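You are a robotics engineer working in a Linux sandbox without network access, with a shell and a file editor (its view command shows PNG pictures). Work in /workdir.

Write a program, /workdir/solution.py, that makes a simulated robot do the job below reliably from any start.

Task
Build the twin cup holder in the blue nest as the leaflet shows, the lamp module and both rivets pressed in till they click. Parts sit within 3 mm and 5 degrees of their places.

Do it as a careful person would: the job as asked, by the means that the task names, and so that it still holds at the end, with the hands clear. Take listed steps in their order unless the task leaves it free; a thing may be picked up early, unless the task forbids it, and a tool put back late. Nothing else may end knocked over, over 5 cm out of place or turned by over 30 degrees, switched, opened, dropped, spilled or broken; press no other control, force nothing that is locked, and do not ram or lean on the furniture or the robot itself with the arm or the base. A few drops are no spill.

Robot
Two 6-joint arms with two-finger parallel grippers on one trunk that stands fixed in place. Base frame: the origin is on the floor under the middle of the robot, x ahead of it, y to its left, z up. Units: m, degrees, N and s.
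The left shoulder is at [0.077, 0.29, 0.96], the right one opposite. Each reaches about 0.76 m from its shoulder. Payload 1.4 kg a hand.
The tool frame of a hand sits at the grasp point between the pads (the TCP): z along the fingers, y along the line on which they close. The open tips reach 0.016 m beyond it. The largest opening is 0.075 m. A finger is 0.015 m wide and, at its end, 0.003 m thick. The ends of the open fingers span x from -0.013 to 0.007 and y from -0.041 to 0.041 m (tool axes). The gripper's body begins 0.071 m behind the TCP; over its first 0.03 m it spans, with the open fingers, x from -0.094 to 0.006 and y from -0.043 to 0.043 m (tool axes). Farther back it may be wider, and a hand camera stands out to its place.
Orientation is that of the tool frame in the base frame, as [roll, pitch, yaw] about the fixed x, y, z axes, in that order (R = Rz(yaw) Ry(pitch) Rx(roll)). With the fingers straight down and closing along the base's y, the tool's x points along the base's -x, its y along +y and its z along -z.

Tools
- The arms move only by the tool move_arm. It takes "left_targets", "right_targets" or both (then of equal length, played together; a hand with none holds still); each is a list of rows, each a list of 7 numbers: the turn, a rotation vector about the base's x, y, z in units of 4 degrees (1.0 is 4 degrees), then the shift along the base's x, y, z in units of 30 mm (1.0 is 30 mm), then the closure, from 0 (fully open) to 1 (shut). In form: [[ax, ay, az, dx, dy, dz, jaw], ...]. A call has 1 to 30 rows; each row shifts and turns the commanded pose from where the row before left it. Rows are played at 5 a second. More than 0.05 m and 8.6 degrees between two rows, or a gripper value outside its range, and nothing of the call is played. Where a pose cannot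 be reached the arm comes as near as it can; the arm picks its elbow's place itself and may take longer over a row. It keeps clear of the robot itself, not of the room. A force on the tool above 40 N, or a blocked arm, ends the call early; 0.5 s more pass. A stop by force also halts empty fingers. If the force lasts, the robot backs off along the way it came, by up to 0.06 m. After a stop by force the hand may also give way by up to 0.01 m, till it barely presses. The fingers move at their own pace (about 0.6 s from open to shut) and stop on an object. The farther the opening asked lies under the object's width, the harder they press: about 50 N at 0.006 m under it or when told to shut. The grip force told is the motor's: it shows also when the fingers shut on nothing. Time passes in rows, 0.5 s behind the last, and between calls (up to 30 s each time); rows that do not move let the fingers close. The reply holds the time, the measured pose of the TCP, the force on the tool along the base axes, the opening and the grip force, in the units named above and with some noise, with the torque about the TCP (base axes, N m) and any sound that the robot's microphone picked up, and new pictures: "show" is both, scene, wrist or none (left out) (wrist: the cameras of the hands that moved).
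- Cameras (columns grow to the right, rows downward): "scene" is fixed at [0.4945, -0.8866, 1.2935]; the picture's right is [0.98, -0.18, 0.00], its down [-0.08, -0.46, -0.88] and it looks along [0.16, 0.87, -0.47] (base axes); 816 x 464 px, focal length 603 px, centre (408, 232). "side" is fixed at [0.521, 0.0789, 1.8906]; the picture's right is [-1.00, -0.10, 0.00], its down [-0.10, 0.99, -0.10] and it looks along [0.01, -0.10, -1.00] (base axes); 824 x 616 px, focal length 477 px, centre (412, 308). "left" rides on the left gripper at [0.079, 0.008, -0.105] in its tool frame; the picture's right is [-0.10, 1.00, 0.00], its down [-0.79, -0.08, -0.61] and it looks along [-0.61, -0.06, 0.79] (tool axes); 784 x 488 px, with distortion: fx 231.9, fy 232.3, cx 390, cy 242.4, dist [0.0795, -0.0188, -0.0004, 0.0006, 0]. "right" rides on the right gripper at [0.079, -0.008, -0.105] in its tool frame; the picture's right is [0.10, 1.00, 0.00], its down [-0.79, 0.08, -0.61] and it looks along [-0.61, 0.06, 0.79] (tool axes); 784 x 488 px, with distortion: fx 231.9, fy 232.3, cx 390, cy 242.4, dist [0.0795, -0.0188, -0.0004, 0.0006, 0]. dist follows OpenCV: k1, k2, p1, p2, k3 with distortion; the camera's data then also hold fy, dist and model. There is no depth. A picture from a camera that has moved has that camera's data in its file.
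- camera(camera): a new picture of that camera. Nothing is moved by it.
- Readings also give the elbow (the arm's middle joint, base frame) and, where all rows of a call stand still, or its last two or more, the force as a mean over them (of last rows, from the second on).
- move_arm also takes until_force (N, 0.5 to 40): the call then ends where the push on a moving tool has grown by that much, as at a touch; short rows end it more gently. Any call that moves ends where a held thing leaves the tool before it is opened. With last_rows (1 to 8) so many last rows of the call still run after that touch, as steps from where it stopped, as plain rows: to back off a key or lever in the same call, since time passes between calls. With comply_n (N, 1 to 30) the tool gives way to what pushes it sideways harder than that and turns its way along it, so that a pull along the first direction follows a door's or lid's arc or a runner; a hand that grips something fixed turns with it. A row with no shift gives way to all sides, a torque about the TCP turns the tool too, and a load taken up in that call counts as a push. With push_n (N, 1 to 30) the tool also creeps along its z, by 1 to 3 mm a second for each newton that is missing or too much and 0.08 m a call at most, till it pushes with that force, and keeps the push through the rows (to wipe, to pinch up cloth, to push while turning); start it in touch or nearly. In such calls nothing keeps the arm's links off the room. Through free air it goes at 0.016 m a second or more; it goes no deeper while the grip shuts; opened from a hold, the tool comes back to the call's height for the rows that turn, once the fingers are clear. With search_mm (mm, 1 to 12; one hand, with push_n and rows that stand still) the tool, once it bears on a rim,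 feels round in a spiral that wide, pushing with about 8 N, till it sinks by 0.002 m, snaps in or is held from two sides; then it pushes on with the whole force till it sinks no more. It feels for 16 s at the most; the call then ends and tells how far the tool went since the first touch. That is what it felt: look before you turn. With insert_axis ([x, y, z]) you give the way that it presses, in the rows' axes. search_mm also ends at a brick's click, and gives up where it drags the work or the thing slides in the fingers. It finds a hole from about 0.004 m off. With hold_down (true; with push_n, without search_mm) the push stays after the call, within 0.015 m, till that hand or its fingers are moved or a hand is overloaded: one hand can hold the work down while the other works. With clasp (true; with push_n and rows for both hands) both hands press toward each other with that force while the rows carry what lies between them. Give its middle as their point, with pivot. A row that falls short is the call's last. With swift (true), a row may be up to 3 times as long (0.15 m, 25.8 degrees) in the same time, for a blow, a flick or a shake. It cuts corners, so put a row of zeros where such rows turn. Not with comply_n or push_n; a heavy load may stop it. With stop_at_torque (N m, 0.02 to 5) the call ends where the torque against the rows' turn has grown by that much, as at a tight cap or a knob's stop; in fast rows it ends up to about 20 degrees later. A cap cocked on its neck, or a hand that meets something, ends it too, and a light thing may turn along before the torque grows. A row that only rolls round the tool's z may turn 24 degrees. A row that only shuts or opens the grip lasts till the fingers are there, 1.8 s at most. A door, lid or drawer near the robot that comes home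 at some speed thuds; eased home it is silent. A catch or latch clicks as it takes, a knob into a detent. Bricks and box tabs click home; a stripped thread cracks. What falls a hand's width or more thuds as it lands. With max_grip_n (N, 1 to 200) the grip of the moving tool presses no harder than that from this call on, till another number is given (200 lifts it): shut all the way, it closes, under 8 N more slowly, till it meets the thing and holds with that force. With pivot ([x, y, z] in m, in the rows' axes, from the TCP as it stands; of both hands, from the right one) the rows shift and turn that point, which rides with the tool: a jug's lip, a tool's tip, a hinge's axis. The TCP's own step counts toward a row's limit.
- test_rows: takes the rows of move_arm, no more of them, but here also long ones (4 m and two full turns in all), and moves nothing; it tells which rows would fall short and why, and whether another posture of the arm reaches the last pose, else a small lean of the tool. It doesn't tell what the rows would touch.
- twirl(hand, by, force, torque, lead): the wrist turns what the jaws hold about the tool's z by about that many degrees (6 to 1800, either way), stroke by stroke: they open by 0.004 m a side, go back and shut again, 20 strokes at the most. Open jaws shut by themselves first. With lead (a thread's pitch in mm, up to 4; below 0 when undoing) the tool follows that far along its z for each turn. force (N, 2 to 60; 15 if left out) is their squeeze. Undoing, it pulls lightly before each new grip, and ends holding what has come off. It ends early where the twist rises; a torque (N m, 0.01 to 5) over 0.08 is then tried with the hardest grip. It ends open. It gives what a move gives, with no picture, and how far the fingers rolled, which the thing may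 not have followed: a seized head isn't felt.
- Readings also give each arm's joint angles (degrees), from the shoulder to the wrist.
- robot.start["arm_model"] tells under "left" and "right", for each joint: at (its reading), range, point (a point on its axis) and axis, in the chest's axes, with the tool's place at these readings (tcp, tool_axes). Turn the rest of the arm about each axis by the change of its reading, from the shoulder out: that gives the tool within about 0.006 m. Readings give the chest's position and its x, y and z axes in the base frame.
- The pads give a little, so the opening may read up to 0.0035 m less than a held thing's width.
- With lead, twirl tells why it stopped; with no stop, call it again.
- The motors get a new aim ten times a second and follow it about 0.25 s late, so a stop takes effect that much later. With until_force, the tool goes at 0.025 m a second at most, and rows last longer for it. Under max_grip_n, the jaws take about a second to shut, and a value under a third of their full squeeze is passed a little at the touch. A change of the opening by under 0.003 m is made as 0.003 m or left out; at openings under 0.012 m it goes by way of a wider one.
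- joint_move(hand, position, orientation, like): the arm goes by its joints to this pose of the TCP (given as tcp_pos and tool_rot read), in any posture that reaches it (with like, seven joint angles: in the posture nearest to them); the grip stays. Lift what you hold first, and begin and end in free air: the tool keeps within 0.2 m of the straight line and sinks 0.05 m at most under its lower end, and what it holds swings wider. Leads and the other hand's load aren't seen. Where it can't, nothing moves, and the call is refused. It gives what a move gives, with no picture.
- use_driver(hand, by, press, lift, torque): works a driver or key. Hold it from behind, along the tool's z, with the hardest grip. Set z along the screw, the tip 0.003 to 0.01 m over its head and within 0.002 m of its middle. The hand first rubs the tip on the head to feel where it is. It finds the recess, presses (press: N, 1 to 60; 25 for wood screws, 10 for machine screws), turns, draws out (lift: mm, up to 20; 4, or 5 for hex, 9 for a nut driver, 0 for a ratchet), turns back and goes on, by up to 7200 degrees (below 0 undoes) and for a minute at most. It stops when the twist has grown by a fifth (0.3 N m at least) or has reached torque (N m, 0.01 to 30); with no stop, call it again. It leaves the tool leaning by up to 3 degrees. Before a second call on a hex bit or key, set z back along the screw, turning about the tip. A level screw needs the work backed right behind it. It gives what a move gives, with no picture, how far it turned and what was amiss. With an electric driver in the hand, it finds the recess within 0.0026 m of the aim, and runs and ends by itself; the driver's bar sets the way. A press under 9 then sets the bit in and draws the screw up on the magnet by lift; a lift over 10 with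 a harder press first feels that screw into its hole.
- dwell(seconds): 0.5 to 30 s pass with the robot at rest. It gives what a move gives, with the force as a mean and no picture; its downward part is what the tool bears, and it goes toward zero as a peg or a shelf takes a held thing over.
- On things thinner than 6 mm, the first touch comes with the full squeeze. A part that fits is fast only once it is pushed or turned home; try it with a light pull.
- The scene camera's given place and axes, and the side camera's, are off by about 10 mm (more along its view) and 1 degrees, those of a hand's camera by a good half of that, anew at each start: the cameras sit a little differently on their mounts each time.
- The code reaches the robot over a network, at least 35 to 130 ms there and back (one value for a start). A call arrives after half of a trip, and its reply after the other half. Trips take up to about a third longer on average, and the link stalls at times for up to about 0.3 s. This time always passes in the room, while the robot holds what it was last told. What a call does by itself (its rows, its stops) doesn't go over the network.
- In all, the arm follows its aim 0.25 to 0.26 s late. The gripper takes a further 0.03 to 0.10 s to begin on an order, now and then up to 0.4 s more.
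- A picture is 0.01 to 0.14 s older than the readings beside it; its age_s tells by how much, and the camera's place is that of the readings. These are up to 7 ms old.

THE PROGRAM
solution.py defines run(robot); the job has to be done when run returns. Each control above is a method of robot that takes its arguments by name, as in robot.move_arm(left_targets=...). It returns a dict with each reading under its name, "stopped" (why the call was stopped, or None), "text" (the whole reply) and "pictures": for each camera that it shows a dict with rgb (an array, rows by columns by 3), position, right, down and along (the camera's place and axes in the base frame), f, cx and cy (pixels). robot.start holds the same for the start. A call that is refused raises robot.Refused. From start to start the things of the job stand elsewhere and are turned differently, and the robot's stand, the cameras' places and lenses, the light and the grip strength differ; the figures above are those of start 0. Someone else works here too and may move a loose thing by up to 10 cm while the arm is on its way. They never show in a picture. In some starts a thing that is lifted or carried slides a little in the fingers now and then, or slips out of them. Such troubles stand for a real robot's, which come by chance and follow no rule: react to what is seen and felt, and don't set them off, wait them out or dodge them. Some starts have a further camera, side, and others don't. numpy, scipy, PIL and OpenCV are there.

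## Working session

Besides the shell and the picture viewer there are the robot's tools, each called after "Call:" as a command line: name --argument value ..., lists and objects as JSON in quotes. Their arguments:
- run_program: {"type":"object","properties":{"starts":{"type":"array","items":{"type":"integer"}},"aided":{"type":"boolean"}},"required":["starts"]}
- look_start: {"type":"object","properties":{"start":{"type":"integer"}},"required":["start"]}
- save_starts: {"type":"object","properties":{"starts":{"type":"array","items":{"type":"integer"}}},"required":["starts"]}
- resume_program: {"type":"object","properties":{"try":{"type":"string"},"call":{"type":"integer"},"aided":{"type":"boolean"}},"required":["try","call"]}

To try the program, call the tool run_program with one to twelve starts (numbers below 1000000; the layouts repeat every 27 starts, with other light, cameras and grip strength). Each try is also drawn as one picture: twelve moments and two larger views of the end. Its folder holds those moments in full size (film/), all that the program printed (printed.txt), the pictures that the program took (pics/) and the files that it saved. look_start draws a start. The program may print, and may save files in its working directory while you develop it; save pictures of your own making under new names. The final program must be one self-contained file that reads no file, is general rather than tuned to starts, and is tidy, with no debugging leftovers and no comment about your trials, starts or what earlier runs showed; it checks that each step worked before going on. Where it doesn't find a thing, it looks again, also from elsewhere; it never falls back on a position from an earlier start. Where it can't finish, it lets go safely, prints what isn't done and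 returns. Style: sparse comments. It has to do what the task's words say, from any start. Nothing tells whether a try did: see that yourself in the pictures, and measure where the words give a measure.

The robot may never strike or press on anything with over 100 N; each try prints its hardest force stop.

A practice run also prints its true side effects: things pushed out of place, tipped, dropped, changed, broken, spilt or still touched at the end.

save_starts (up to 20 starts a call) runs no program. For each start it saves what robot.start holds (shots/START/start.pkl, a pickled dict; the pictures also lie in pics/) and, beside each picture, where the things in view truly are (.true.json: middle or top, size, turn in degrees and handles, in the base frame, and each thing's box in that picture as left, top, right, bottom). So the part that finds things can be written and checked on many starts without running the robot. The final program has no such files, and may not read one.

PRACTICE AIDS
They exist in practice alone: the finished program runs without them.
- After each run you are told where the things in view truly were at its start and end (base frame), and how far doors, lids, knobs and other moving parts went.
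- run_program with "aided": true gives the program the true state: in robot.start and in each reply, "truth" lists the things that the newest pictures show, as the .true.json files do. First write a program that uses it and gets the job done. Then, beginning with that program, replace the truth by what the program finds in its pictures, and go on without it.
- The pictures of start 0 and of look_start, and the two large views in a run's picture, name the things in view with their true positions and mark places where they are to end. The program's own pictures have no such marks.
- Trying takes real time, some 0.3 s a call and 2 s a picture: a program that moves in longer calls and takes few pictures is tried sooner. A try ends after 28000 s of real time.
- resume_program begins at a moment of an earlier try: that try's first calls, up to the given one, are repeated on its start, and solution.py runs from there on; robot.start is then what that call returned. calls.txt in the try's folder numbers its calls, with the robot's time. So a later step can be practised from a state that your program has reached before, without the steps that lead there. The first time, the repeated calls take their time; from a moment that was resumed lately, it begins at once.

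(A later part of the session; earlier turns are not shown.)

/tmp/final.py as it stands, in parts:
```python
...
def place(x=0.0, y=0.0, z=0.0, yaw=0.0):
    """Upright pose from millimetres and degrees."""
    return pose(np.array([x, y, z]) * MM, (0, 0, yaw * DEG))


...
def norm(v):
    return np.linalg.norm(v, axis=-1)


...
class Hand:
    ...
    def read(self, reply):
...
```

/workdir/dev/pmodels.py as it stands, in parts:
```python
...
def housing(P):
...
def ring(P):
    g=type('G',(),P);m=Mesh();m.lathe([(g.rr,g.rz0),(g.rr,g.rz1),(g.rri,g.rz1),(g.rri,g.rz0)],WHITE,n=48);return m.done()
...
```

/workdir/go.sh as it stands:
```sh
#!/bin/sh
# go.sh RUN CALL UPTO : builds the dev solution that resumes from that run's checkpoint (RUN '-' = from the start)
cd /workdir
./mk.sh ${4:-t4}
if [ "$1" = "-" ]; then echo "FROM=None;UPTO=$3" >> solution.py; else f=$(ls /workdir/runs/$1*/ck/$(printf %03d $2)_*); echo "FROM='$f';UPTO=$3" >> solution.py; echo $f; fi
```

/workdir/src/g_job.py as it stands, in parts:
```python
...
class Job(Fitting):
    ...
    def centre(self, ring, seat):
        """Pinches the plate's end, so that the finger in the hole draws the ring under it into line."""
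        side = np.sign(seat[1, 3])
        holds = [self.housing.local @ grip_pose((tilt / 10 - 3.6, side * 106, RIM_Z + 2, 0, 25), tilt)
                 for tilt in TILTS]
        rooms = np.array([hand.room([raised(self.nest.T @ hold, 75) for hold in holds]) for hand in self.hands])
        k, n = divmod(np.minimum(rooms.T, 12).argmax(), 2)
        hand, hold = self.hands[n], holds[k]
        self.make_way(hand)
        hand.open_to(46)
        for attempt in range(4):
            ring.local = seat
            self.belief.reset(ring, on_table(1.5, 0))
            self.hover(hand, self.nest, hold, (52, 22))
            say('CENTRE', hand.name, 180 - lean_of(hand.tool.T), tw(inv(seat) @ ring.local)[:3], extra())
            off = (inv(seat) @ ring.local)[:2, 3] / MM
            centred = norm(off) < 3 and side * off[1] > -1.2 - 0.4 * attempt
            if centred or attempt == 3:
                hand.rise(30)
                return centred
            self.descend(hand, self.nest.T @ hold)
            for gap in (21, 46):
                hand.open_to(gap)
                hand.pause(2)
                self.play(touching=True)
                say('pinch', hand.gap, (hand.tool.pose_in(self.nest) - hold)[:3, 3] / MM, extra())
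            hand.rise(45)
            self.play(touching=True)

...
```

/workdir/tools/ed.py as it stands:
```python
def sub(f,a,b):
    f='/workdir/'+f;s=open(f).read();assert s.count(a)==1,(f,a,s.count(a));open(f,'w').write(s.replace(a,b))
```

Call:
run_program --starts '[54,55,56,57,58,59,60,61,62,63,64,65]'

```text
start 54: the program ran to its end; ended at 725 s after 306 calls; force stops 0; side effects: none; picture: runs/043_start54/film.png
truly, at the start (base frame, m): assembly nest middle [0.648, 0.032, 0.749], turned -94.0 degrees; holder housing middle [0.686, 0.341, 0.798], turned -91.0 degrees; trim plate middle [0.688, -0.251, 0.773], turned -92.0 degrees; well mat middle [0.553, 0.429, 0.774], turned -91.0 degrees; light ring middle [0.552, 0.318, 0.773], turned -91.0 degrees; centring finger middle [0.461, 0.433, 0.774], turned -91.0 degrees; centring finger middle [0.46, 0.378, 0.774], turned -91.0 degrees; centring finger middle [0.46, 0.323, 0.774], turned -91.0 degrees; well mat middle [0.557, -0.159, 0.774], turned -92.0 degrees; light ring middle [0.553, -0.27, 0.773], turned -92.0 degrees; centring finger middle [0.465, -0.153, 0.774], turned -92.0 degrees; centring finger middle [0.463, -0.208, 0.774], turned -92.0 degrees; centring finger middle [0.461, -0.263, 0.774], turned -92.0 degrees; push rivet middle [0.551, 0.232, 0.758], turned -91.0 degrees; push rivet middle [0.55, -0.356, 0.758], turned -92.0 degrees; lamp module middle [0.465, -0.328, 0.761], turned -92.0 degrees
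truly, at the end (base frame, m): assembly nest middle [0.628, 0.05, 0.749], turned -96.0 degrees; holder housing middle [0.628, 0.05, 0.784], turned -96.0 degrees; trim plate middle [0.627, 0.05, 0.82], turned -96.0 degrees; well mat middle [0.631, 0.106, 0.764], turned -96.0 degrees; light ring middle [0.633, 0.105, 0.81], turned -76.0 degrees; centring finger middle [0.667, 0.081, 0.794], turned -126.0 degrees; centring finger middle [0.594, 0.088, 0.794], turned 114.0 degrees; centring finger middle [0.637, 0.147, 0.794], turned -6.0 degrees; well mat middle [0.62, -0.006, 0.764], turned -96.0 degrees; light ring middle [0.622, -0.006, 0.81], turned -5.0 degrees; centring finger middle [0.66, 0.012, 0.794], turned -66.0 degrees; centring finger middle [0.618, -0.048, 0.794], turned 174.0 degrees; push rivet middle [0.666, 0.046, 0.821], turned -126.0 degrees; push rivet middle [0.59, 0.054, 0.821], turned -50.0 degrees; lamp module middle [0.628, 0.05, 0.805], turned -96.0 degrees; holder parts board middle [0.592, 0.342, 0.754], turned -91.0 degrees
The cup holder is built.

start 55: the program ran to its end; ended at 753 s after 318 calls; force stops 0; side effects: none; picture: runs/043_start55/film.png
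truly, at the start (base frame, m): assembly nest middle [0.598, -0.003, 0.749], turned -72.0 degrees; holder housing middle [0.629, 0.295, 0.798], turned -93.0 degrees; trim plate middle [0.617, -0.311, 0.773], turned -90.0 degrees; well mat middle [0.5, 0.389, 0.774], turned -93.0 degrees; light ring middle [0.494, 0.279, 0.773], turned -93.0 degrees; centring finger middle [0.408, 0.398, 0.774], turned -93.0 degrees; centring finger middle [0.405, 0.343, 0.774], turned -93.0 degrees; centring finger middle [0.402, 0.288, 0.774], turned -93.0 degrees; well mat middle [0.483, -0.225, 0.774], turned -90.0 degrees; light ring middle [0.483, -0.336, 0.773], turned -90.0 degrees; centring finger middle [0.391, -0.222, 0.774], turned -90.0 degrees; centring finger middle [0.391, -0.277, 0.774], turned -90.0 degrees; centring finger middle [0.391, -0.332, 0.774], turned -90.0 degrees; push rivet middle [0.489, 0.193, 0.758], turned -93.0 degrees; push rivet middle [0.484, -0.422, 0.758], turned -90.0 degrees; lamp module middle [0.397, -0.397, 0.761], turned -90.0 degrees
truly, at the end (base frame, m): assembly nest middle [0.571, 0.002, 0.749], turned -83.0 degrees; holder housing middle [0.57, 0.002, 0.784], turned -83.0 degrees; trim plate middle [0.57, 0.003, 0.82], turned -83.0 degrees; well mat middle [0.561, 0.057, 0.764], turned -83.0 degrees; light ring middle [0.562, 0.057, 0.81], turned -51.0 degrees; centring finger middle [0.602, 0.041, 0.794], turned -113.0 degrees; centring finger middle [0.529, 0.032, 0.794], turned 127.0 degrees; centring finger middle [0.558, 0.1, 0.794], turned 7.0 degrees; well mat middle [0.575, -0.054, 0.764], turned -84.0 degrees; light ring middle [0.577, -0.054, 0.81], turned 5.0 degrees; centring finger middle [0.61, -0.028, 0.794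], turned -53.0 degrees; centring finger middle [0.537, -0.037, 0.794], turned 67.0 degrees; centring finger middle [0.582, -0.095, 0.794], turned -173.0 degrees; push rivet middle [0.608, 0.007, 0.821], turned -113.0 degrees; push rivet middle [0.532, -0.003, 0.821], turned -83.0 degrees; lamp module middle [0.57, 0.002, 0.805], turned -83.0 degrees
The cup holder is built.

start 56: the program ran to its end; ended at 707 s after 292 calls; force stops 0; side effects: none; picture: runs/043_start56/film.png
truly, at the start (base frame, m): assembly nest middle [0.681, 0.002, 0.749], turned -106.0 degrees; holder housing middle [0.689, 0.289, 0.798], turned -90.0 degrees; trim plate middle [0.691, -0.325, 0.773], turned -96.0 degrees; well mat middle [0.555, 0.376, 0.774], turned -90.0 degrees; light ring middle [0.555, 0.265, 0.773], turned -90.0 degrees; centring finger middle [0.463, 0.38, 0.774], turned -90.0 degrees; centring finger middle [0.462, 0.325, 0.774], turned -90.0 degrees; centring finger middle [0.462, 0.27, 0.774], turned -90.0 degrees; well mat middle [0.567, -0.224, 0.774], turned -96.0 degrees; light ring middle [0.555, -0.335, 0.773], turned -96.0 degrees; centring finger middle [0.475, -0.212, 0.774], turned -96.0 degrees; centring finger middle [0.47, -0.267, 0.774], turned -96.0 degrees; centring finger middle [0.464, -0.321, 0.774], turned -96.0 degrees; push rivet middle [0.554, 0.179, 0.758], turned -90.0 degrees; push rivet middle [0.546, -0.42, 0.758], turned -96.0 degrees; lamp module middle [0.463, -0.387, 0.761], turned -96.0 degrees
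truly, at the end (base frame, m): assembly nest middle [0.66, 0.006, 0.749], turned -90.0 degrees; holder housing middle [0.66, 0.006, 0.784], turned -91.0 degrees; trim plate middle [0.659, 0.006, 0.82], turned -91.0 degrees; well mat middle [0.658, 0.062, 0.764], turned -90.0 degrees; light ring middle [0.66, 0.062, 0.81], turned -91.0 degrees; centring finger middle [0.696, 0.04, 0.794], turned -121.0 degrees; centring finger middle [0.623, 0.041, 0.794], turned 119.0 degrees; centring finger middle [0.66, 0.104, 0.794], turned -1.0 degrees; well mat middle [0.657, -0.05, 0.764], turned -91.0 degrees; light ring middle [0.659, -0.047, 0.81], turned -11.0 degrees; centring finger middle [0.695, -0.029, 0.794], turned -61.0 degrees; centring finger middle [0.622, -0.028, 0.794], turned 59.0 degrees; centring finger middle [0.658, -0.092, 0.794], turned 179.0 degrees; push rivet middle [0.698, 0.006, 0.821], turned -121.0 degrees; push rivet middle [0.622, 0.007, 0.821], turned -91.0 degrees; lamp module middle [0.66, 0.006, 0.805], turned -90.0 degrees
The cup holder is built.

start 57: the program ran to its end; ended at 737 s after 308 calls; force stops 0; side effects: none; picture: runs/043_start57/film.png
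truly, at the start (base frame, m): assembly nest middle [0.639, 0.032, 0.749], turned -89.0 degrees; holder housing middle [0.69, 0.351, 0.798], turned -86.0 degrees; trim plate middle [0.676, -0.249, 0.773], turned -92.0 degrees; well mat middle [0.55, 0.429, 0.774], turned -86.0 degrees; light ring middle [0.557, 0.319, 0.773], turned -86.0 degrees; centring finger middle [0.458, 0.426, 0.774], turned -86.0 degrees; centring finger middle [0.462, 0.371, 0.774], turned -86.0 degrees; centring finger middle [0.465, 0.317, 0.774], turned -86.0 degrees; well mat middle [0.545, -0.159, 0.774], turned -92.0 degrees; light ring middle [0.542, -0.27, 0.773], turned -92.0 degrees; centring finger middle [0.453, -0.153, 0.774], turned -92.0 degrees; centring finger middle [0.451, -0.208, 0.774], turned -92.0 degrees; centring finger middle [0.45, -0.263, 0.774], turned -92.0 degrees; push rivet middle [0.563, 0.233, 0.758], turned -86.0 degrees; push rivet middle [0.539, -0.355, 0.758], turned -92.0 degrees; lamp module middle [0.454, -0.328, 0.761], turned -92.0 degrees
truly, at the end (base frame, m): assembly nest middle [0.617, 0.034, 0.749], turned -99.0 degrees; holder housing middle [0.616, 0.034, 0.784], turned -99.0 degrees; trim plate middle [0.616, 0.035, 0.82], turned -99.0 degrees; well mat middle [0.623, 0.09, 0.764], turned -99.0 degrees; light ring middle [0.623, 0.089, 0.81], turned -99.0 degrees; centring finger middle [0.657, 0.063, 0.794], turned -129.0 degrees; centring finger middle [0.585, 0.074, 0.794], turned 111.0 degrees; centring finger middle [0.631, 0.131, 0.794], turned -9.0 degrees; well mat middle [0.606, -0.021, 0.764], turned -99.0 degrees; light ring middle [0.607, -0.021, 0.81], turned -39.0 degrees; centring finger middle [0.647, -0.005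, 0.794], turned -69.0 degrees; centring finger middle [0.574, 0.006, 0.794], turned 51.0 degrees; centring finger middle [0.601, -0.062, 0.794], turned 171.0 degrees; push rivet middle [0.654, 0.029, 0.821], turned -129.0 degrees; push rivet middle [0.579, 0.04, 0.821], turned -54.0 degrees; lamp module middle [0.616, 0.034, 0.805], turned -98.0 degrees
The cup holder is built.

start 58: the program ran to its end; ended at 695 s after 298 calls; force stops 0; side effects: none; picture: runs/043_start58/film.png
truly, at the start (base frame, m): assembly nest middle [0.616, 0.005, 0.749], turned -98.0 degrees; holder housing middle [0.64, 0.299, 0.798], turned -88.0 degrees; trim plate middle [0.636, -0.322, 0.773], turned -94.0 degrees; well mat middle [0.503, 0.381, 0.774], turned -88.0 degrees; light ring middle [0.507, 0.27, 0.773], turned -88.0 degrees; centring finger middle [0.411, 0.38, 0.774], turned -88.0 degrees; centring finger middle [0.413, 0.325, 0.774], turned -88.0 degrees; centring finger middle [0.415, 0.27, 0.774], turned -88.0 degrees; well mat middle [0.508, -0.226, 0.774], turned -94.0 degrees; light ring middle [0.5, -0.337, 0.773], turned -94.0 degrees; centring finger middle [0.416, -0.217, 0.774], turned -94.0 degrees; centring finger middle [0.412, -0.272, 0.774], turned -94.0 degrees; centring finger middle [0.409, -0.327, 0.774], turned -94.0 degrees; push rivet middle [0.511, 0.184, 0.758], turned -88.0 degrees; push rivet middle [0.495, -0.423, 0.758], turned -94.0 degrees; lamp module middle [0.411, -0.392, 0.761], turned -94.0 degrees
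truly, at the end (base frame, m): assembly nest middle [0.597, -0.002, 0.749], turned -87.0 degrees; holder housing middle [0.596, -0.002, 0.784], turned -87.0 degrees; trim plate middle [0.596, -0.002, 0.82], turned -87.0 degrees; well mat middle [0.591, 0.053, 0.764], turned -86.0 degrees; light ring middle [0.592, 0.054, 0.81], turned -57.0 degrees; centring finger middle [0.63, 0.034, 0.794], turned -117.0 degrees; centring finger middle [0.557, 0.031, 0.794], turned 123.0 degrees; centring finger middle [0.59, 0.096, 0.794], turned 3.0 degrees; well mat middle [0.597, -0.058, 0.764], turned -87.0 degrees; light ring middle [0.598, -0.059, 0.81], turned -60.0 degrees; centring finger middle [0.634, -0.035, 0.794], turned -57.0 degrees; centring finger middle [0.561, -0.039, 0.794], turned 63.0 degrees; centring finger middle [0.601, -0.101, 0.794], turned -177.0 degrees; push rivet middle [0.634, 0.0, 0.821], turned -117.0 degrees; push rivet middle [0.558, -0.004, 0.821], turned -87.0 degrees; lamp module middle [0.596, -0.002, 0.805], turned -87.0 degrees
The cup holder is built.

start 59: the program ran to its end; ended at 741 s after 309 calls; force stops 0; side effects: none; picture: runs/043_start59/film.png
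truly, at the start (base frame, m): assembly nest middle [0.597, -0.004, 0.749], turned -85.0 degrees; holder housing middle [0.641, 0.278, 0.798], turned -91.0 degrees; trim plate middle [0.628, -0.288, 0.773], turned -91.0 degrees; well mat middle [0.509, 0.368, 0.774], turned -91.0 degrees; light ring middle [0.507, 0.257, 0.773], turned -91.0 degrees; centring finger middle [0.417, 0.372, 0.774], turned -91.0 degrees; centring finger middle [0.416, 0.317, 0.774], turned -91.0 degrees; centring finger middle [0.415, 0.262, 0.774], turned -91.0 degrees; well mat middle [0.496, -0.199, 0.774], turned -91.0 degrees; light ring middle [0.494, -0.31, 0.773], turned -91.0 degrees; centring finger middle [0.404, -0.194, 0.774], turned -91.0 degrees; centring finger middle [0.403, -0.249, 0.774], turned -91.0 degrees; centring finger middle [0.402, -0.304, 0.774], turned -91.0 degrees; push rivet middle [0.506, 0.171, 0.758], turned -91.0 degrees; push rivet middle [0.492, -0.395, 0.758], turned -91.0 degrees; lamp module middle [0.407, -0.369, 0.761], turned -91.0 degrees
truly, at the end (base frame, m): assembly nest middle [0.567, 0.006, 0.749], turned -83.0 degrees; holder housing middle [0.567, 0.007, 0.784], turned -83.0 degrees; trim plate middle [0.566, 0.007, 0.82], turned -83.0 degrees; well mat middle [0.558, 0.062, 0.764], turned -83.0 degrees; light ring middle [0.559, 0.063, 0.81], turned -52.0 degrees; centring finger middle [0.598, 0.046, 0.794], turned -113.0 degrees; centring finger middle [0.525, 0.037, 0.794], turned 127.0 degrees; centring finger middle [0.554, 0.105, 0.794], turned 7.0 degrees; well mat middle [0.572, -0.049, 0.764], turned -83.0 degrees; light ring middle [0.573, -0.05, 0.81], turned -54.0 degrees; centring finger middle [0.607, -0.023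, 0.794], turned -53.0 degrees; centring finger middle [0.579, -0.091, 0.794], turned -173.0 degrees; push rivet middle [0.604, 0.011, 0.821], turned -113.0 degrees; push rivet middle [0.529, 0.002, 0.821], turned -83.0 degrees; lamp module middle [0.567, 0.007, 0.805], turned -82.0 degrees; holder parts board middle [0.534, -0.286, 0.754], turned -91.0 degrees
The cup holder is built.

start 60: the program ran to its end; ended at 685 s after 285 calls; force stops 0; side effects: none; picture: runs/043_start60/film.png
truly, at the start (base frame, m): assembly nest middle [0.597, -0.003, 0.749], turned -102.0 degrees; holder housing middle [0.634, 0.311, 0.798], turned -90.0 degrees; trim plate middle [0.627, -0.325, 0.773], turned -97.0 degrees; well mat middle [0.5, 0.399, 0.774], turned -90.0 degrees; light ring middle [0.5, 0.288, 0.773], turned -90.0 degrees; centring finger middle [0.408, 0.402, 0.774], turned -90.0 degrees; centring finger middle [0.408, 0.347, 0.774], turned -90.0 degrees; centring finger middle [0.407, 0.292, 0.774], turned -90.0 degrees; well mat middle [0.504, -0.222, 0.774], turned -97.0 degrees; light ring middle [0.491, -0.332, 0.773], turned -97.0 degrees; centring finger middle [0.413, -0.208, 0.774], turned -97.0 degrees; centring finger middle [0.407, -0.262, 0.774], turned -97.0 degrees; centring finger middle [0.4, -0.317, 0.774], turned -97.0 degrees; push rivet middle [0.499, 0.202, 0.758], turned -90.0 degrees; push rivet middle [0.48, -0.418, 0.758], turned -97.0 degrees; lamp module middle [0.398, -0.382, 0.761], turned -97.0 degrees
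truly, at the end (base frame, m): assembly nest middle [0.576, 0.003, 0.749], turned -98.0 degrees; holder housing middle [0.575, 0.003, 0.784], turned -98.0 degrees; trim plate middle [0.575, 0.002, 0.82], turned -98.0 degrees; well mat middle [0.581, 0.058, 0.764], turned -98.0 degrees; light ring middle [0.582, 0.059, 0.81], turned -68.0 degrees; centring finger middle [0.616, 0.032, 0.794], turned -128.0 degrees; centring finger middle [0.543, 0.042, 0.794], turned 112.0 degrees; centring finger middle [0.588, 0.1, 0.794], turned -8.0 degrees; well mat middle [0.565, -0.052, 0.764], turned -99.0 degrees; light ring middle [0.567, -0.051, 0.81], turned -68.0 degrees; centring finger middle [0.606, -0.037, 0.794], turned -68.0 degrees; centring finger middle [0.534, -0.026, 0.794], turned 52.0 degrees; centring finger middle [0.561, -0.094, 0.794], turned 172.0 degrees; push rivet middle [0.613, -0.003, 0.821], turned -128.0 degrees; push rivet middle [0.537, 0.008, 0.821], turned -98.0 degrees; lamp module middle [0.575, 0.003, 0.805], turned -98.0 degrees
The cup holder is built.

start 61: the program ran to its end; ended at 717 s after 303 calls; force stops 0; side effects: none; picture: runs/043_start61/film.png
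truly, at the start (base frame, m): assembly nest middle [0.666, -0.004, 0.749], turned -85.0 degrees; holder housing middle [0.678, 0.294, 0.798], turned -92.0 degrees; trim plate middle [0.676, -0.323, 0.773], turned -96.0 degrees; well mat middle [0.547, 0.385, 0.774], turned -92.0 degrees; light ring middle [0.543, 0.274, 0.773], turned -92.0 degrees; centring finger middle [0.455, 0.392, 0.774], turned -92.0 degrees; centring finger middle [0.453, 0.337, 0.774], turned -92.0 degrees; centring finger middle [0.451, 0.282, 0.774], turned -92.0 degrees; well mat middle [0.551, -0.223, 0.774], turned -96.0 degrees; light ring middle [0.54, -0.334, 0.773], turned -96.0 degrees; centring finger middle [0.46, -0.211, 0.774], turned -96.0 degrees; centring finger middle [0.454, -0.266, 0.774], turned -96.0 degrees; centring finger middle [0.449, -0.321, 0.774], turned -96.0 degrees; push rivet middle [0.54, 0.188, 0.758], turned -92.0 degrees; push rivet middle [0.532, -0.419, 0.758], turned -96.0 degrees; lamp module middle [0.449, -0.386, 0.761], turned -96.0 degrees
truly, at the end (base frame, m): assembly nest middle [0.65, 0.0, 0.749], turned -88.0 degrees; holder housing middle [0.649, -0.001, 0.784], turned -88.0 degrees; trim plate middle [0.649, 0.0, 0.82], turned -88.0 degrees; well mat middle [0.646, 0.055, 0.764], turned -88.0 degrees; light ring middle [0.647, 0.054, 0.81], turned -69.0 degrees; centring finger middle [0.684, 0.035, 0.794], turned -118.0 degrees; centring finger middle [0.611, 0.032, 0.794], turned 122.0 degrees; centring finger middle [0.646, 0.097, 0.794], turned 2.0 degrees; well mat middle [0.649, -0.056, 0.764], turned -89.0 degrees; light ring middle [0.65, -0.057, 0.81], turned -8.0 degrees; centring finger middle [0.686, -0.034, 0.794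], turned -58.0 degrees; centring finger middle [0.613, -0.037, 0.794], turned 62.0 degrees; centring finger middle [0.652, -0.098, 0.794], turned -178.0 degrees; push rivet middle [0.687, 0.0, 0.821], turned -118.0 degrees; push rivet middle [0.611, -0.002, 0.821], turned -58.0 degrees; lamp module middle [0.649, -0.001, 0.805], turned -88.0 degrees
The cup holder is built.

start 62: the program ran to its end; ended at 733 s after 311 calls; force stops 0; side effects: none; picture: runs/043_start62/film.png
truly, at the start (base frame, m): assembly nest middle [0.64, 0.09, 0.749], turned -90.0 degrees; holder housing middle [0.681, 0.369, 0.798], turned -88.0 degrees; trim plate middle [0.681, -0.203, 0.773], turned -84.0 degrees; well mat middle [0.545, 0.452, 0.774], turned -88.0 degrees; light ring middle [0.548, 0.341, 0.773], turned -88.0 degrees; centring finger middle [0.452, 0.451, 0.774], turned -88.0 degrees; centring finger middle [0.454, 0.396, 0.774], turned -88.0 degrees; centring finger middle [0.456, 0.342, 0.774], turned -88.0 degrees; well mat middle [0.539, -0.131, 0.774], turned -84.0 degrees; light ring middle [0.55, -0.241, 0.773], turned -84.0 degrees; centring finger middle [0.447, -0.137, 0.774], turned -84.0 degrees; centring finger middle [0.453, -0.192, 0.774], turned -84.0 degrees; centring finger middle [0.458, -0.247, 0.774], turned -84.0 degrees; push rivet middle [0.551, 0.255, 0.758], turned -88.0 degrees; push rivet middle [0.559, -0.327, 0.758], turned -84.0 degrees; lamp module middle [0.471, -0.311, 0.761], turned -84.0 degrees
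truly, at the end (base frame, m): assembly nest middle [0.614, 0.085, 0.749], turned -85.0 degrees; holder housing middle [0.614, 0.086, 0.784], turned -85.0 degrees; trim plate middle [0.613, 0.086, 0.82], turned -85.0 degrees; well mat middle [0.607, 0.141, 0.764], turned -85.0 degrees; light ring middle [0.607, 0.141, 0.81], turned -86.0 degrees; centring finger middle [0.647, 0.123, 0.794], turned -115.0 degrees; centring finger middle [0.574, 0.117, 0.794], turned 125.0 degrees; centring finger middle [0.604, 0.183, 0.794], turned 5.0 degrees; well mat middle [0.617, 0.03, 0.764], turned -85.0 degrees; light ring middle [0.618, 0.031, 0.81], turned -24.0 degrees; centring finger middle [0.653, 0.054, 0.794], turned -55.0 degrees; centring finger middle [0.58, 0.048, 0.794], turned 65.0 degrees; centring finger middle [0.622, -0.012, 0.794], turned -175.0 degrees; push rivet middle [0.652, 0.089, 0.821], turned -115.0 degrees; push rivet middle [0.576, 0.082, 0.821], turned -40.0 degrees; lamp module middle [0.613, 0.086, 0.805], turned -85.0 degrees
The cup holder is built.

start 63: the program ran to its end; ended at 751 s after 309 calls; force stops 0; side effects: none; picture: runs/043_start63/film.png
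truly, at the start (base frame, m): assembly nest middle [0.59, -0.06, 0.749], turned -90.0 degrees; holder housing middle [0.64, 0.234, 0.798], turned -85.0 degrees; trim plate middle [0.655, -0.335, 0.773], turned -90.0 degrees; well mat middle [0.498, 0.308, 0.774], turned -85.0 degrees; light ring middle [0.508, 0.198, 0.773], turned -85.0 degrees; centring finger middle [0.406, 0.303, 0.774], turned -85.0 degrees; centring finger middle [0.411, 0.248, 0.774], turned -85.0 degrees; centring finger middle [0.416, 0.193, 0.774], turned -85.0 degrees; well mat middle [0.52, -0.249, 0.774], turned -90.0 degrees; light ring middle [0.521, -0.36, 0.773], turned -90.0 degrees; centring finger middle [0.428, -0.246, 0.774], turned -90.0 degrees; centring finger middle [0.428, -0.301, 0.774], turned -90.0 degrees; centring finger middle [0.429, -0.356, 0.774], turned -90.0 degrees; push rivet middle [0.516, 0.112, 0.758], turned -85.0 degrees; push rivet middle [0.521, -0.446, 0.758], turned -90.0 degrees; lamp module middle [0.435, -0.421, 0.761], turned -90.0 degrees
truly, at the end (base frame, m): assembly nest middle [0.569, -0.064, 0.749], turned -92.0 degrees; holder housing middle [0.569, -0.064, 0.784], turned -92.0 degrees; trim plate middle [0.569, -0.064, 0.82], turned -92.0 degrees; well mat middle [0.569, -0.009, 0.764], turned -92.0 degrees; light ring middle [0.571, -0.009, 0.81], turned -61.0 degrees; centring finger middle [0.606, -0.031, 0.794], turned -122.0 degrees; centring finger middle [0.533, -0.029, 0.794], turned 118.0 degrees; centring finger middle [0.572, 0.033, 0.794], turned -2.0 degrees; well mat middle [0.565, -0.12, 0.764], turned -92.0 degrees; light ring middle [0.566, -0.122, 0.81], turned -61.0 degrees; centring finger middle [0.604,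 -0.101, 0.794], turned -62.0 degrees; centring finger middle [0.53, -0.098, 0.794], turned 58.0 degrees; centring finger middle [0.565, -0.163, 0.794], turned 178.0 degrees; push rivet middle [0.607, -0.066, 0.821], turned -138.0 degrees; push rivet middle [0.531, -0.063, 0.821], turned -61.0 degrees; lamp module middle [0.569, -0.064, 0.805], turned -92.0 degrees
The cup holder is built.

start 64: the program ran to its end; ended at 688 s after 293 calls; force stops 0; side effects: none; picture: runs/043_start64/film.png
truly, at the start (base frame, m): assembly nest middle [0.64, 0.04, 0.749], turned -90.0 degrees; holder housing middle [0.677, 0.324, 0.798], turned -96.0 degrees; trim plate middle [0.683, -0.238, 0.773], turned -91.0 degrees; well mat middle [0.553, 0.425, 0.774], turned -96.0 degrees; light ring middle [0.541, 0.315, 0.773], turned -96.0 degrees; centring finger middle [0.462, 0.438, 0.774], turned -96.0 degrees; centring finger middle [0.456, 0.384, 0.774], turned -96.0 degrees; centring finger middle [0.45, 0.329, 0.774], turned -96.0 degrees; well mat middle [0.55, -0.148, 0.774], turned -91.0 degrees; light ring middle [0.548, -0.259, 0.773], turned -91.0 degrees; centring finger middle [0.458, -0.144, 0.774], turned -91.0 degrees; centring finger middle [0.457, -0.199, 0.774], turned -91.0 degrees; centring finger middle [0.456, -0.254, 0.774], turned -91.0 degrees; push rivet middle [0.531, 0.23, 0.758], turned -96.0 degrees; push rivet middle [0.546, -0.345, 0.758], turned -91.0 degrees; lamp module middle [0.461, -0.319, 0.761], turned -91.0 degrees
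truly, at the end (base frame, m): assembly nest middle [0.618, 0.054, 0.749], turned -97.0 degrees; holder housing middle [0.618, 0.054, 0.784], turned -97.0 degrees; trim plate middle [0.617, 0.055, 0.82], turned -97.0 degrees; well mat middle [0.623, 0.11, 0.764], turned -96.0 degrees; light ring middle [0.624, 0.109, 0.81], turned -78.0 degrees; centring finger middle [0.658, 0.084, 0.794], turned -127.0 degrees; centring finger middle [0.586, 0.093, 0.794], turned 113.0 degrees; centring finger middle [0.63, 0.152, 0.794], turned -7.0 degrees; well mat middle [0.609, -0.001, 0.764], turned -98.0 degrees; light ring middle [0.611, -0.003, 0.81], turned -17.0 degrees; centring finger middle [0.649, 0.015, 0.794], turned -67.0 degrees; centring finger middle [0.577, 0.025, 0.794], turned 52.0 degrees; centring finger middle [0.605, -0.044, 0.794], turned 173.0 degrees; push rivet middle [0.655, 0.05, 0.821], turned -127.0 degrees; push rivet middle [0.58, 0.059, 0.821], turned -52.0 degrees; lamp module middle [0.617, 0.054, 0.805], turned -97.0 degrees
The cup holder is built.

start 65: the program ran to its end; ended at 664 s after 278 calls; force stops 0; side effects: none; picture: runs/043_start65/film.png
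truly, at the start (base frame, m): assembly nest middle [0.534, -0.016, 0.749], turned -99.0 degrees; holder housing middle [0.576, 0.273, 0.798], turned -98.0 degrees; trim plate middle [0.597, -0.303, 0.773], turned -89.0 degrees; well mat middle [0.456, 0.379, 0.774], turned -98.0 degrees; light ring middle [0.44, 0.269, 0.773], turned -98.0 degrees; centring finger middle [0.365, 0.395, 0.774], turned -98.0 degrees; centring finger middle [0.358, 0.341, 0.774], turned -98.0 degrees; centring finger middle [0.35, 0.286, 0.774], turned -98.0 degrees; well mat middle [0.461, -0.219, 0.774], turned -89.0 degrees; light ring middle [0.463, -0.33, 0.773], turned -89.0 degrees; centring finger middle [0.369, -0.218, 0.774], turned -89.0 degrees; centring finger middle [0.37, -0.273, 0.774], turned -89.0 degrees; centring finger middle [0.371, -0.328, 0.774], turned -89.0 degrees; push rivet middle [0.428, 0.184, 0.758], turned -98.0 degrees; push rivet middle [0.465, -0.416, 0.758], turned -89.0 degrees; lamp module middle [0.379, -0.393, 0.761], turned -89.0 degrees
truly, at the end (base frame, m): assembly nest middle [0.499, -0.003, 0.749], turned -91.0 degrees; holder housing middle [0.499, -0.003, 0.784], turned -91.0 degrees; trim plate middle [0.498, -0.002, 0.82], turned -91.0 degrees; well mat middle [0.497, 0.054, 0.764], turned -92.0 degrees; light ring middle [0.498, 0.054, 0.81], turned -58.0 degrees; centring finger middle [0.535, 0.032, 0.794], turned -120.0 degrees; centring finger middle [0.462, 0.032, 0.794], turned 119.0 degrees; centring finger middle [0.499, 0.096, 0.794], turned -1.0 degrees; well mat middle [0.496, -0.059, 0.764], turned -90.0 degrees; light ring middle [0.497, -0.06, 0.81], turned -61.0 degrees; centring finger middle [0.535, -0.038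, 0.794], turned -61.0 degrees; centring finger middle [0.461, -0.037, 0.794], turned 59.0 degrees; centring finger middle [0.497, -0.101, 0.794], turned 179.0 degrees; push rivet middle [0.537, -0.003, 0.821], turned -121.0 degrees; push rivet middle [0.461, -0.002, 0.821], turned -90.0 degrees; lamp module middle [0.498, -0.003, 0.805], turned -90.0 degrees
The cup holder is built.
```

```bash
cd /workdir; ls runs/043_start54; ls runs/043_start54/film | head -20; ls runs/043_start54/pics | tail -5; tail -3 runs/043_start54/calls.txt | cut -c1-250; for d in runs/043_*; do echo $d $(grep -c "snap" $d/calls.txt) $(grep -c -i "thud" $d/calls.txt) $(grep -c -i "left the tool" $d/calls.txt); done
```

```text
calls.txt
film
film.png
pics
printed.txt
solution.py
00_0s.png
01_25s.png
02_61s.png
03_88s.png
04_129s.png
05_164s.png
06_236s.png
07_299s.png
08_416s.png
09_518s.png
10_679s.png
11_725s.png
352_right.png
354_right.json
354_right.png
355_right.json
355_right.png
304 717.8 s move_arm
305 720.5 s move_arm
306 725.0 s move_arm
runs/043_start54 0 0 0
runs/043_start55 0 0 0
runs/043_start56 0 0 0
runs/043_start57 0 0 0
runs/043_start58 0 0 0
runs/043_start59 0 0 0
runs/043_start60 0 0 0
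runs/043_start61 0 0 0
runs/043_start62 0 0 0
runs/043_start63 0 0 0
runs/043_start64 0 0 0
runs/043_start65 0 0 0
```

View /workdir/runs/043_start56/film.png

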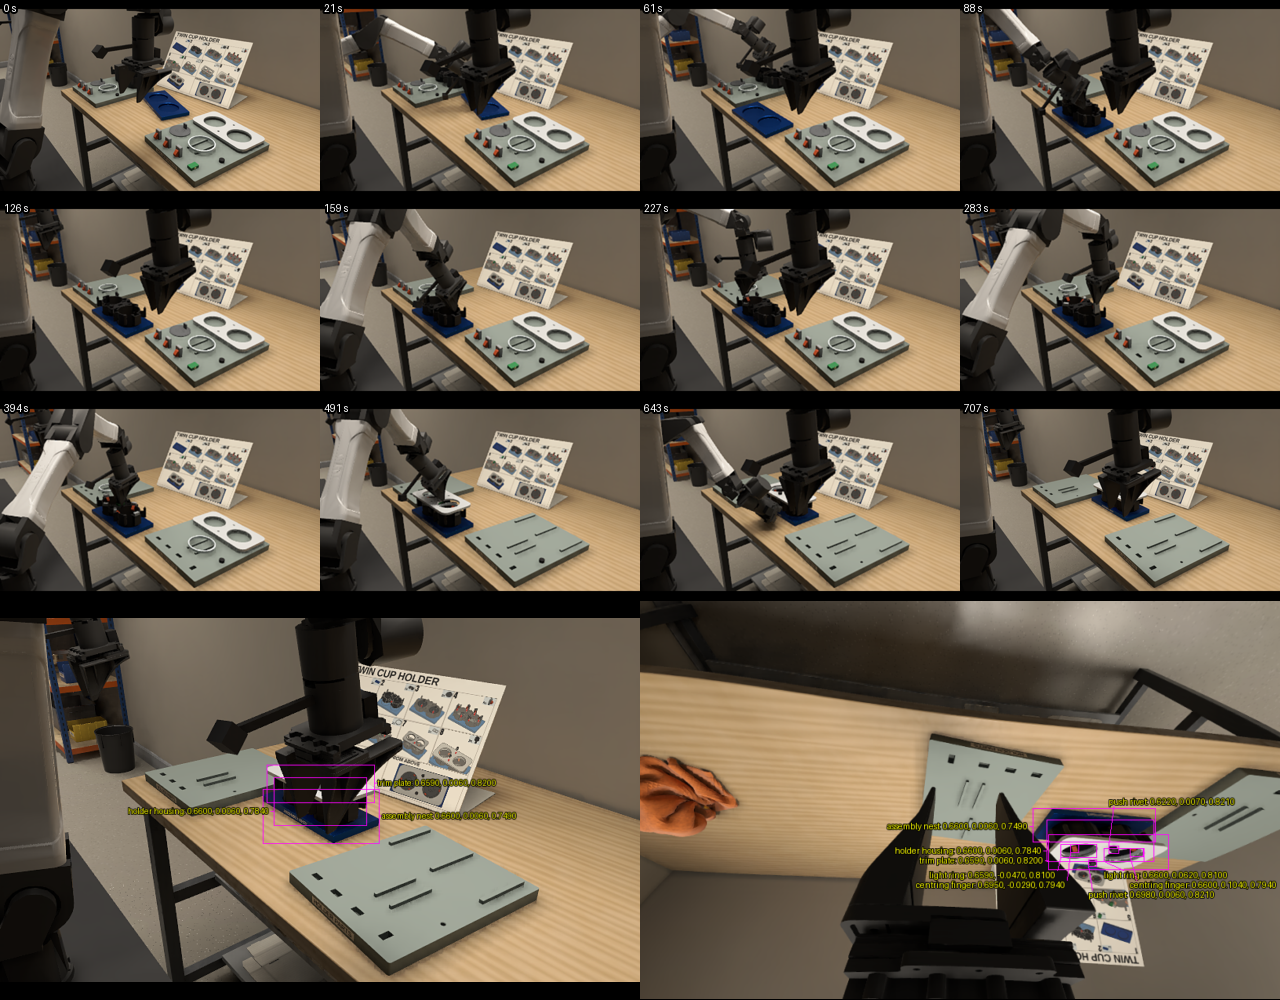

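```bash
cd /workdir && cat > tools/meas.py <<'E'
"""stdin rows: start  nest0(x y yaw) nest1(x y yaw) housing(x y yaw) matL(x y yaw) ringL(x y) matR(x y yaw) ringR(x y), in mm"""
import sys, numpy as np
for l in sys.stdin:
    v = np.array(l.split(), float)
    if not len(v): continue
    n0, n1, h, mL, rL, mR, rR = v[1:4], v[4:7], v[7:10], v[10:13], v[13:15], v[15:18], v[18:20]
    a = np.radians(h[2] + 90); R = np.array([[np.cos(a), np.sin(a)], [-np.sin(a), np.cos(a)]])
    def off(p, s):
        q = R @ (p[:2] - h[:2]); return '(%+.1f %+.1f)=%.1f' % (q[0], s * q[1] - 56, np.hypot(q[0], s * q[1] - 56))
    print(int(v[0]), 'nest %.0fmm %+.0f°' % (np.hypot(*(n1 - n0)[:2]), n1[2] - n0[2]), '| mats', off(mL, 1), '%+.0f°' % (mL[2] - h[2]), off(mR, -1), '%+.0f°' % (mR[2] - h[2]), '| rings', off(rL, 1), off(rR, -1))
E
python3 tools/meas.py <<'E'
54 648 32 -94 628 50 -96 628 50 -96 631 106 -96 633 105 620 -6 -96 622 -6
55 598 -3 -72 571 2 -83 570 2 -83 561 57 -83 562 57 575 -54 -84 577 -54
56 681 2 -106 660 6 -90 660 6 -91 658 62 -90 660 62 657 -50 -91 659 -47
57 639 32 -89 617 34 -99 616 34 -99 623 90 -99 623 89 606 -21 -99 607 -21
58 616 5 -98 597 -2 -87 596 -2 -87 591 53 -86 592 54 597 -58 -87 598 -59
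59 597 -4 -85 567 6 -83 567 7 -83 558 62 -83 559 63 572 -49 -83 573 -50
60 597 -3 -102 576 3 -98 575 3 -98 581 58 -98 582 59 565 -52 -99 567 -51
61 666 -4 -85 650 0 -88 649 -1 -88 646 55 -88 647 54 649 -56 -89 650 -57
62 640 90 -90 614 85 -85 614 86 -85 607 141 -85 607 141 617 30 -85 618 31
63 590 -60 -90 569 -64 -92 569 -64 -92 569 -9 -92 571 -9 565 -120 -92 566 -122
64 640 40 -90 618 54 -97 618 54 -97 623 110 -96 624 109 609 -1 -98 611 -3
65 534 -16 -99 499 -3 -91 499 -3 -91 497 54 -92 498 54 496 -59 -90 497 -60
E
tail -32 runs/043_start56/calls.txt | tr '\n' ';'; ls runs/043_start56/pics | grep png | tail -12
```

```text
54 nest 27mm -2° | mats (-2.9 +0.0)=2.9 +0° (-2.1 +0.5)=2.2 +0° | rings (-0.8 -0.8)=1.1 (-0.1 +0.3)=0.3
55 nest 27mm -11° | mats (-2.2 -0.3)=2.3 +0° (-1.9 +0.2)=1.9 -1° | rings (-1.2 -0.4)=1.3 (+0.1 +0.4)=0.5
56 nest 21mm +16° | mats (-3.0 -0.0)=3.0 +1° (-2.0 +0.0)=2.0 +0° | rings (-1.0 -0.0)=1.0 (-0.1 -3.0)=3.0
57 nest 22mm -10° | mats (-1.8 +0.4)=1.9 +0° (-1.3 -0.1)=1.3 +0° | rings (-1.7 -0.6)=1.8 (-0.3 -0.3)=0.4
58 nest 20mm +11° | mats (-2.1 -0.8)=2.3 +1° (-1.9 -0.0)=1.9 +0° | rings (-1.1 +0.1)=1.1 (-1.0 +1.0)=1.4
59 nest 32mm +2° | mats (-2.2 -0.3)=2.3 +0° (-1.9 +0.2)=1.9 +0° | rings (-1.1 +0.6)=1.2 (-1.0 +1.3)=1.6
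60 nest 22mm +4° | mats (-1.7 -0.7)=1.9 +0° (-2.2 -0.1)=2.3 -1° | rings (-0.9 +0.4)=1.0 (-0.4 -1.4)=1.5
61 nest 16mm -3° | mats (-1.0 +0.1)=1.0 +0° (-1.9 -1.0)=2.2 -1° | rings (-0.1 -1.0)=1.0 (-1.0 +0.0)=1.0
62 nest 26mm +5° | mats (-2.2 -0.6)=2.3 +0° (-1.9 +0.0)=1.9 +0° | rings (-2.2 -0.6)=2.3 (-0.8 -0.9)=1.2
63 nest 21mm -2° | mats (-1.9 -1.0)=2.2 +0° (-2.0 +0.1)=2.0 +0° | rings (+0.1 -1.0)=1.0 (-1.0 +2.1)=2.3
64 nest 26mm -7° | mats (-1.9 +0.2)=1.9 +1° (-2.2 -0.3)=2.3 -1° | rings (-0.7 -0.7)=1.0 (-0.0 +1.4)=1.4
65 nest 37mm +8° | mats (-3.0 +1.0)=3.1 -1° (-2.0 +0.0)=2.0 +1° | rings (-2.0 +1.0)=2.2 (-1.0 +1.0)=1.4
261 637.9 s move_arm;262 639.9 s move_arm;263 640.7 s move_arm;264 642.6 s move_arm;265 643.5 s move_arm;266 645.4 s move_arm;267 646.3 s move_arm;268 648.2 s move_arm;269 649.1 s move_arm;270 650.8 s move_arm;271 651.6 s move_arm;272 653.4 s move_arm;273 654.2 s move_arm;274 656.2 s move_arm;275 659.4 s move_arm;276 660.3 s joint_move;277 663.8 s move_arm;278 668.7 s joint_move;279 672.1 s move_arm;280 675.0 s move_arm;281 677.0 s move_arm;282 678.2 s move_arm;283 679.5 s move_arm;284 681.8 s move_arm;285 684.2 s move_arm;286 687.1 s move_arm;287 691.7 s move_arm;288 692.5 s joint_move;289 697.0 s move_arm;290 699.7 s move_arm;291 702.3 s move_arm;292 706.7 s move_arm;316_left.png
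318_left.png
320_left.png
322_left.png
326_left.png
328_left.png
329_left.png
335_left.png
336_left.png
339_right.png
340_right.png
341_right.png
```

```bash
cd /workdir && python3 - <<'E'
import cv2,numpy as np,glob
ims=[]
for s in (56,57,60,63):
    f=sorted(glob.glob(f'runs/043_start{s}/pics/*_right.png'))[-1]
    im=cv2.imread(f)[40:260,230:560]
    ims.append(cv2.putText(cv2.resize(im,None,fx=2.2,fy=2.2,interpolation=cv2.INTER_CUBIC),f[-30:],(5,20),0,.6,(0,255,0),2))
cv2.imwrite('v/a.png',np.vstack([np.hstack(ims[:2]),np.hstack(ims[2:])]))
E
```

```text
(no output)
```

View /workdir/v/a.png

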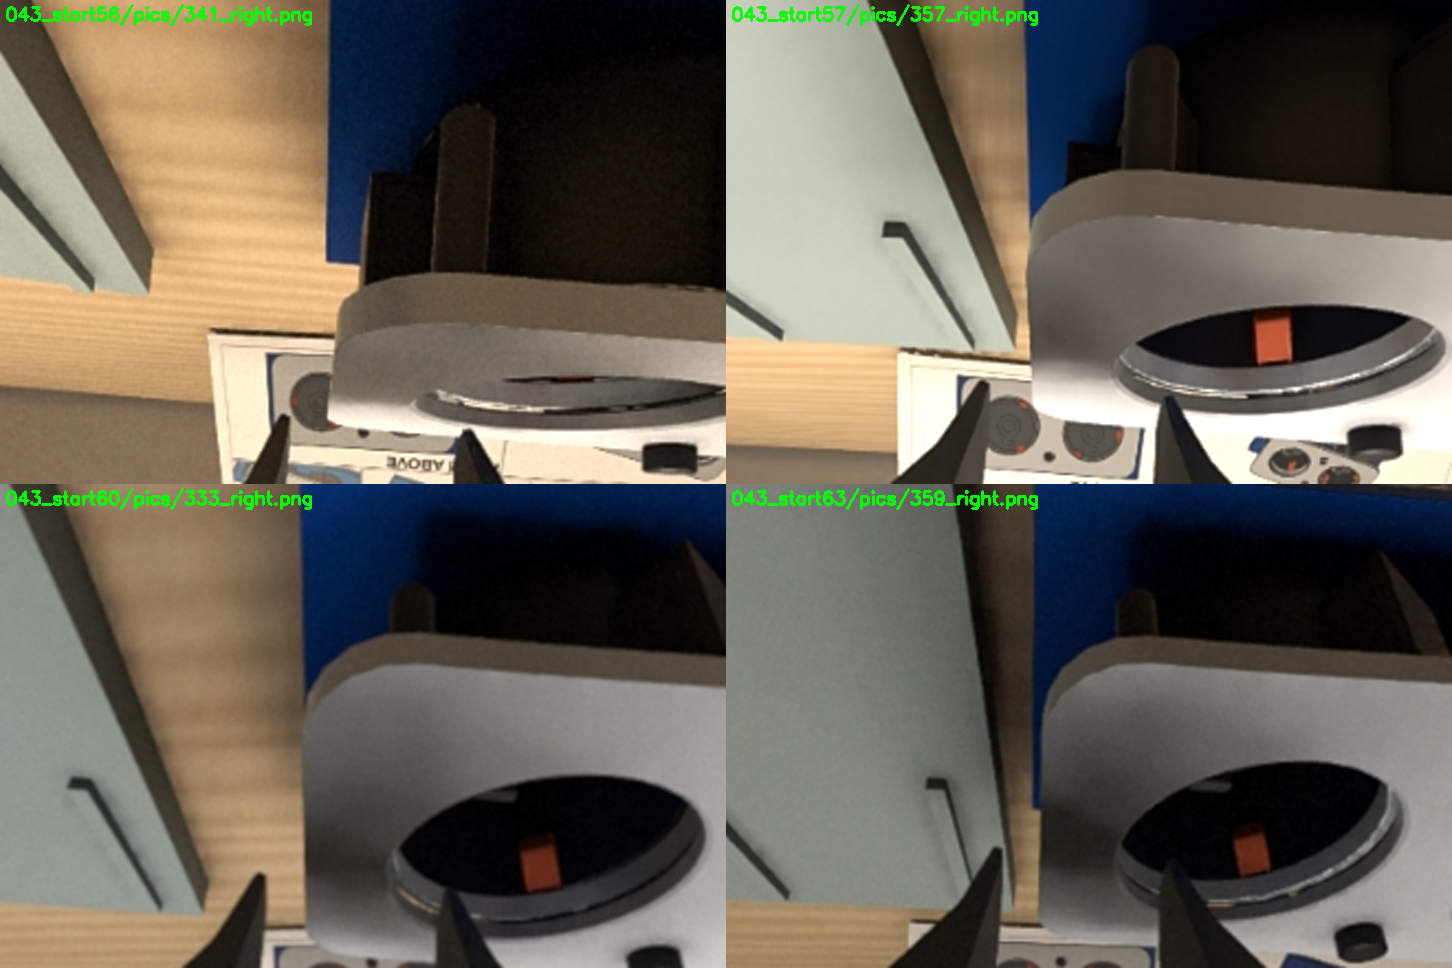

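```bash
cd /workdir && python3 - <<'E'
exec(open('/workdir/tools/ed.py').read())
sub('src/g_job.py', "            ring.local = seat\n", "            ring.local = seat @ place(y=-2 * side * (attempt == 0))\n")
sub('src/g_job.py', "centred = norm(off) < 3 and", "centred = attempt > 0 and norm(off) < 3 and")
E
./go.sh - 0 16
```

```text
(no output)
```

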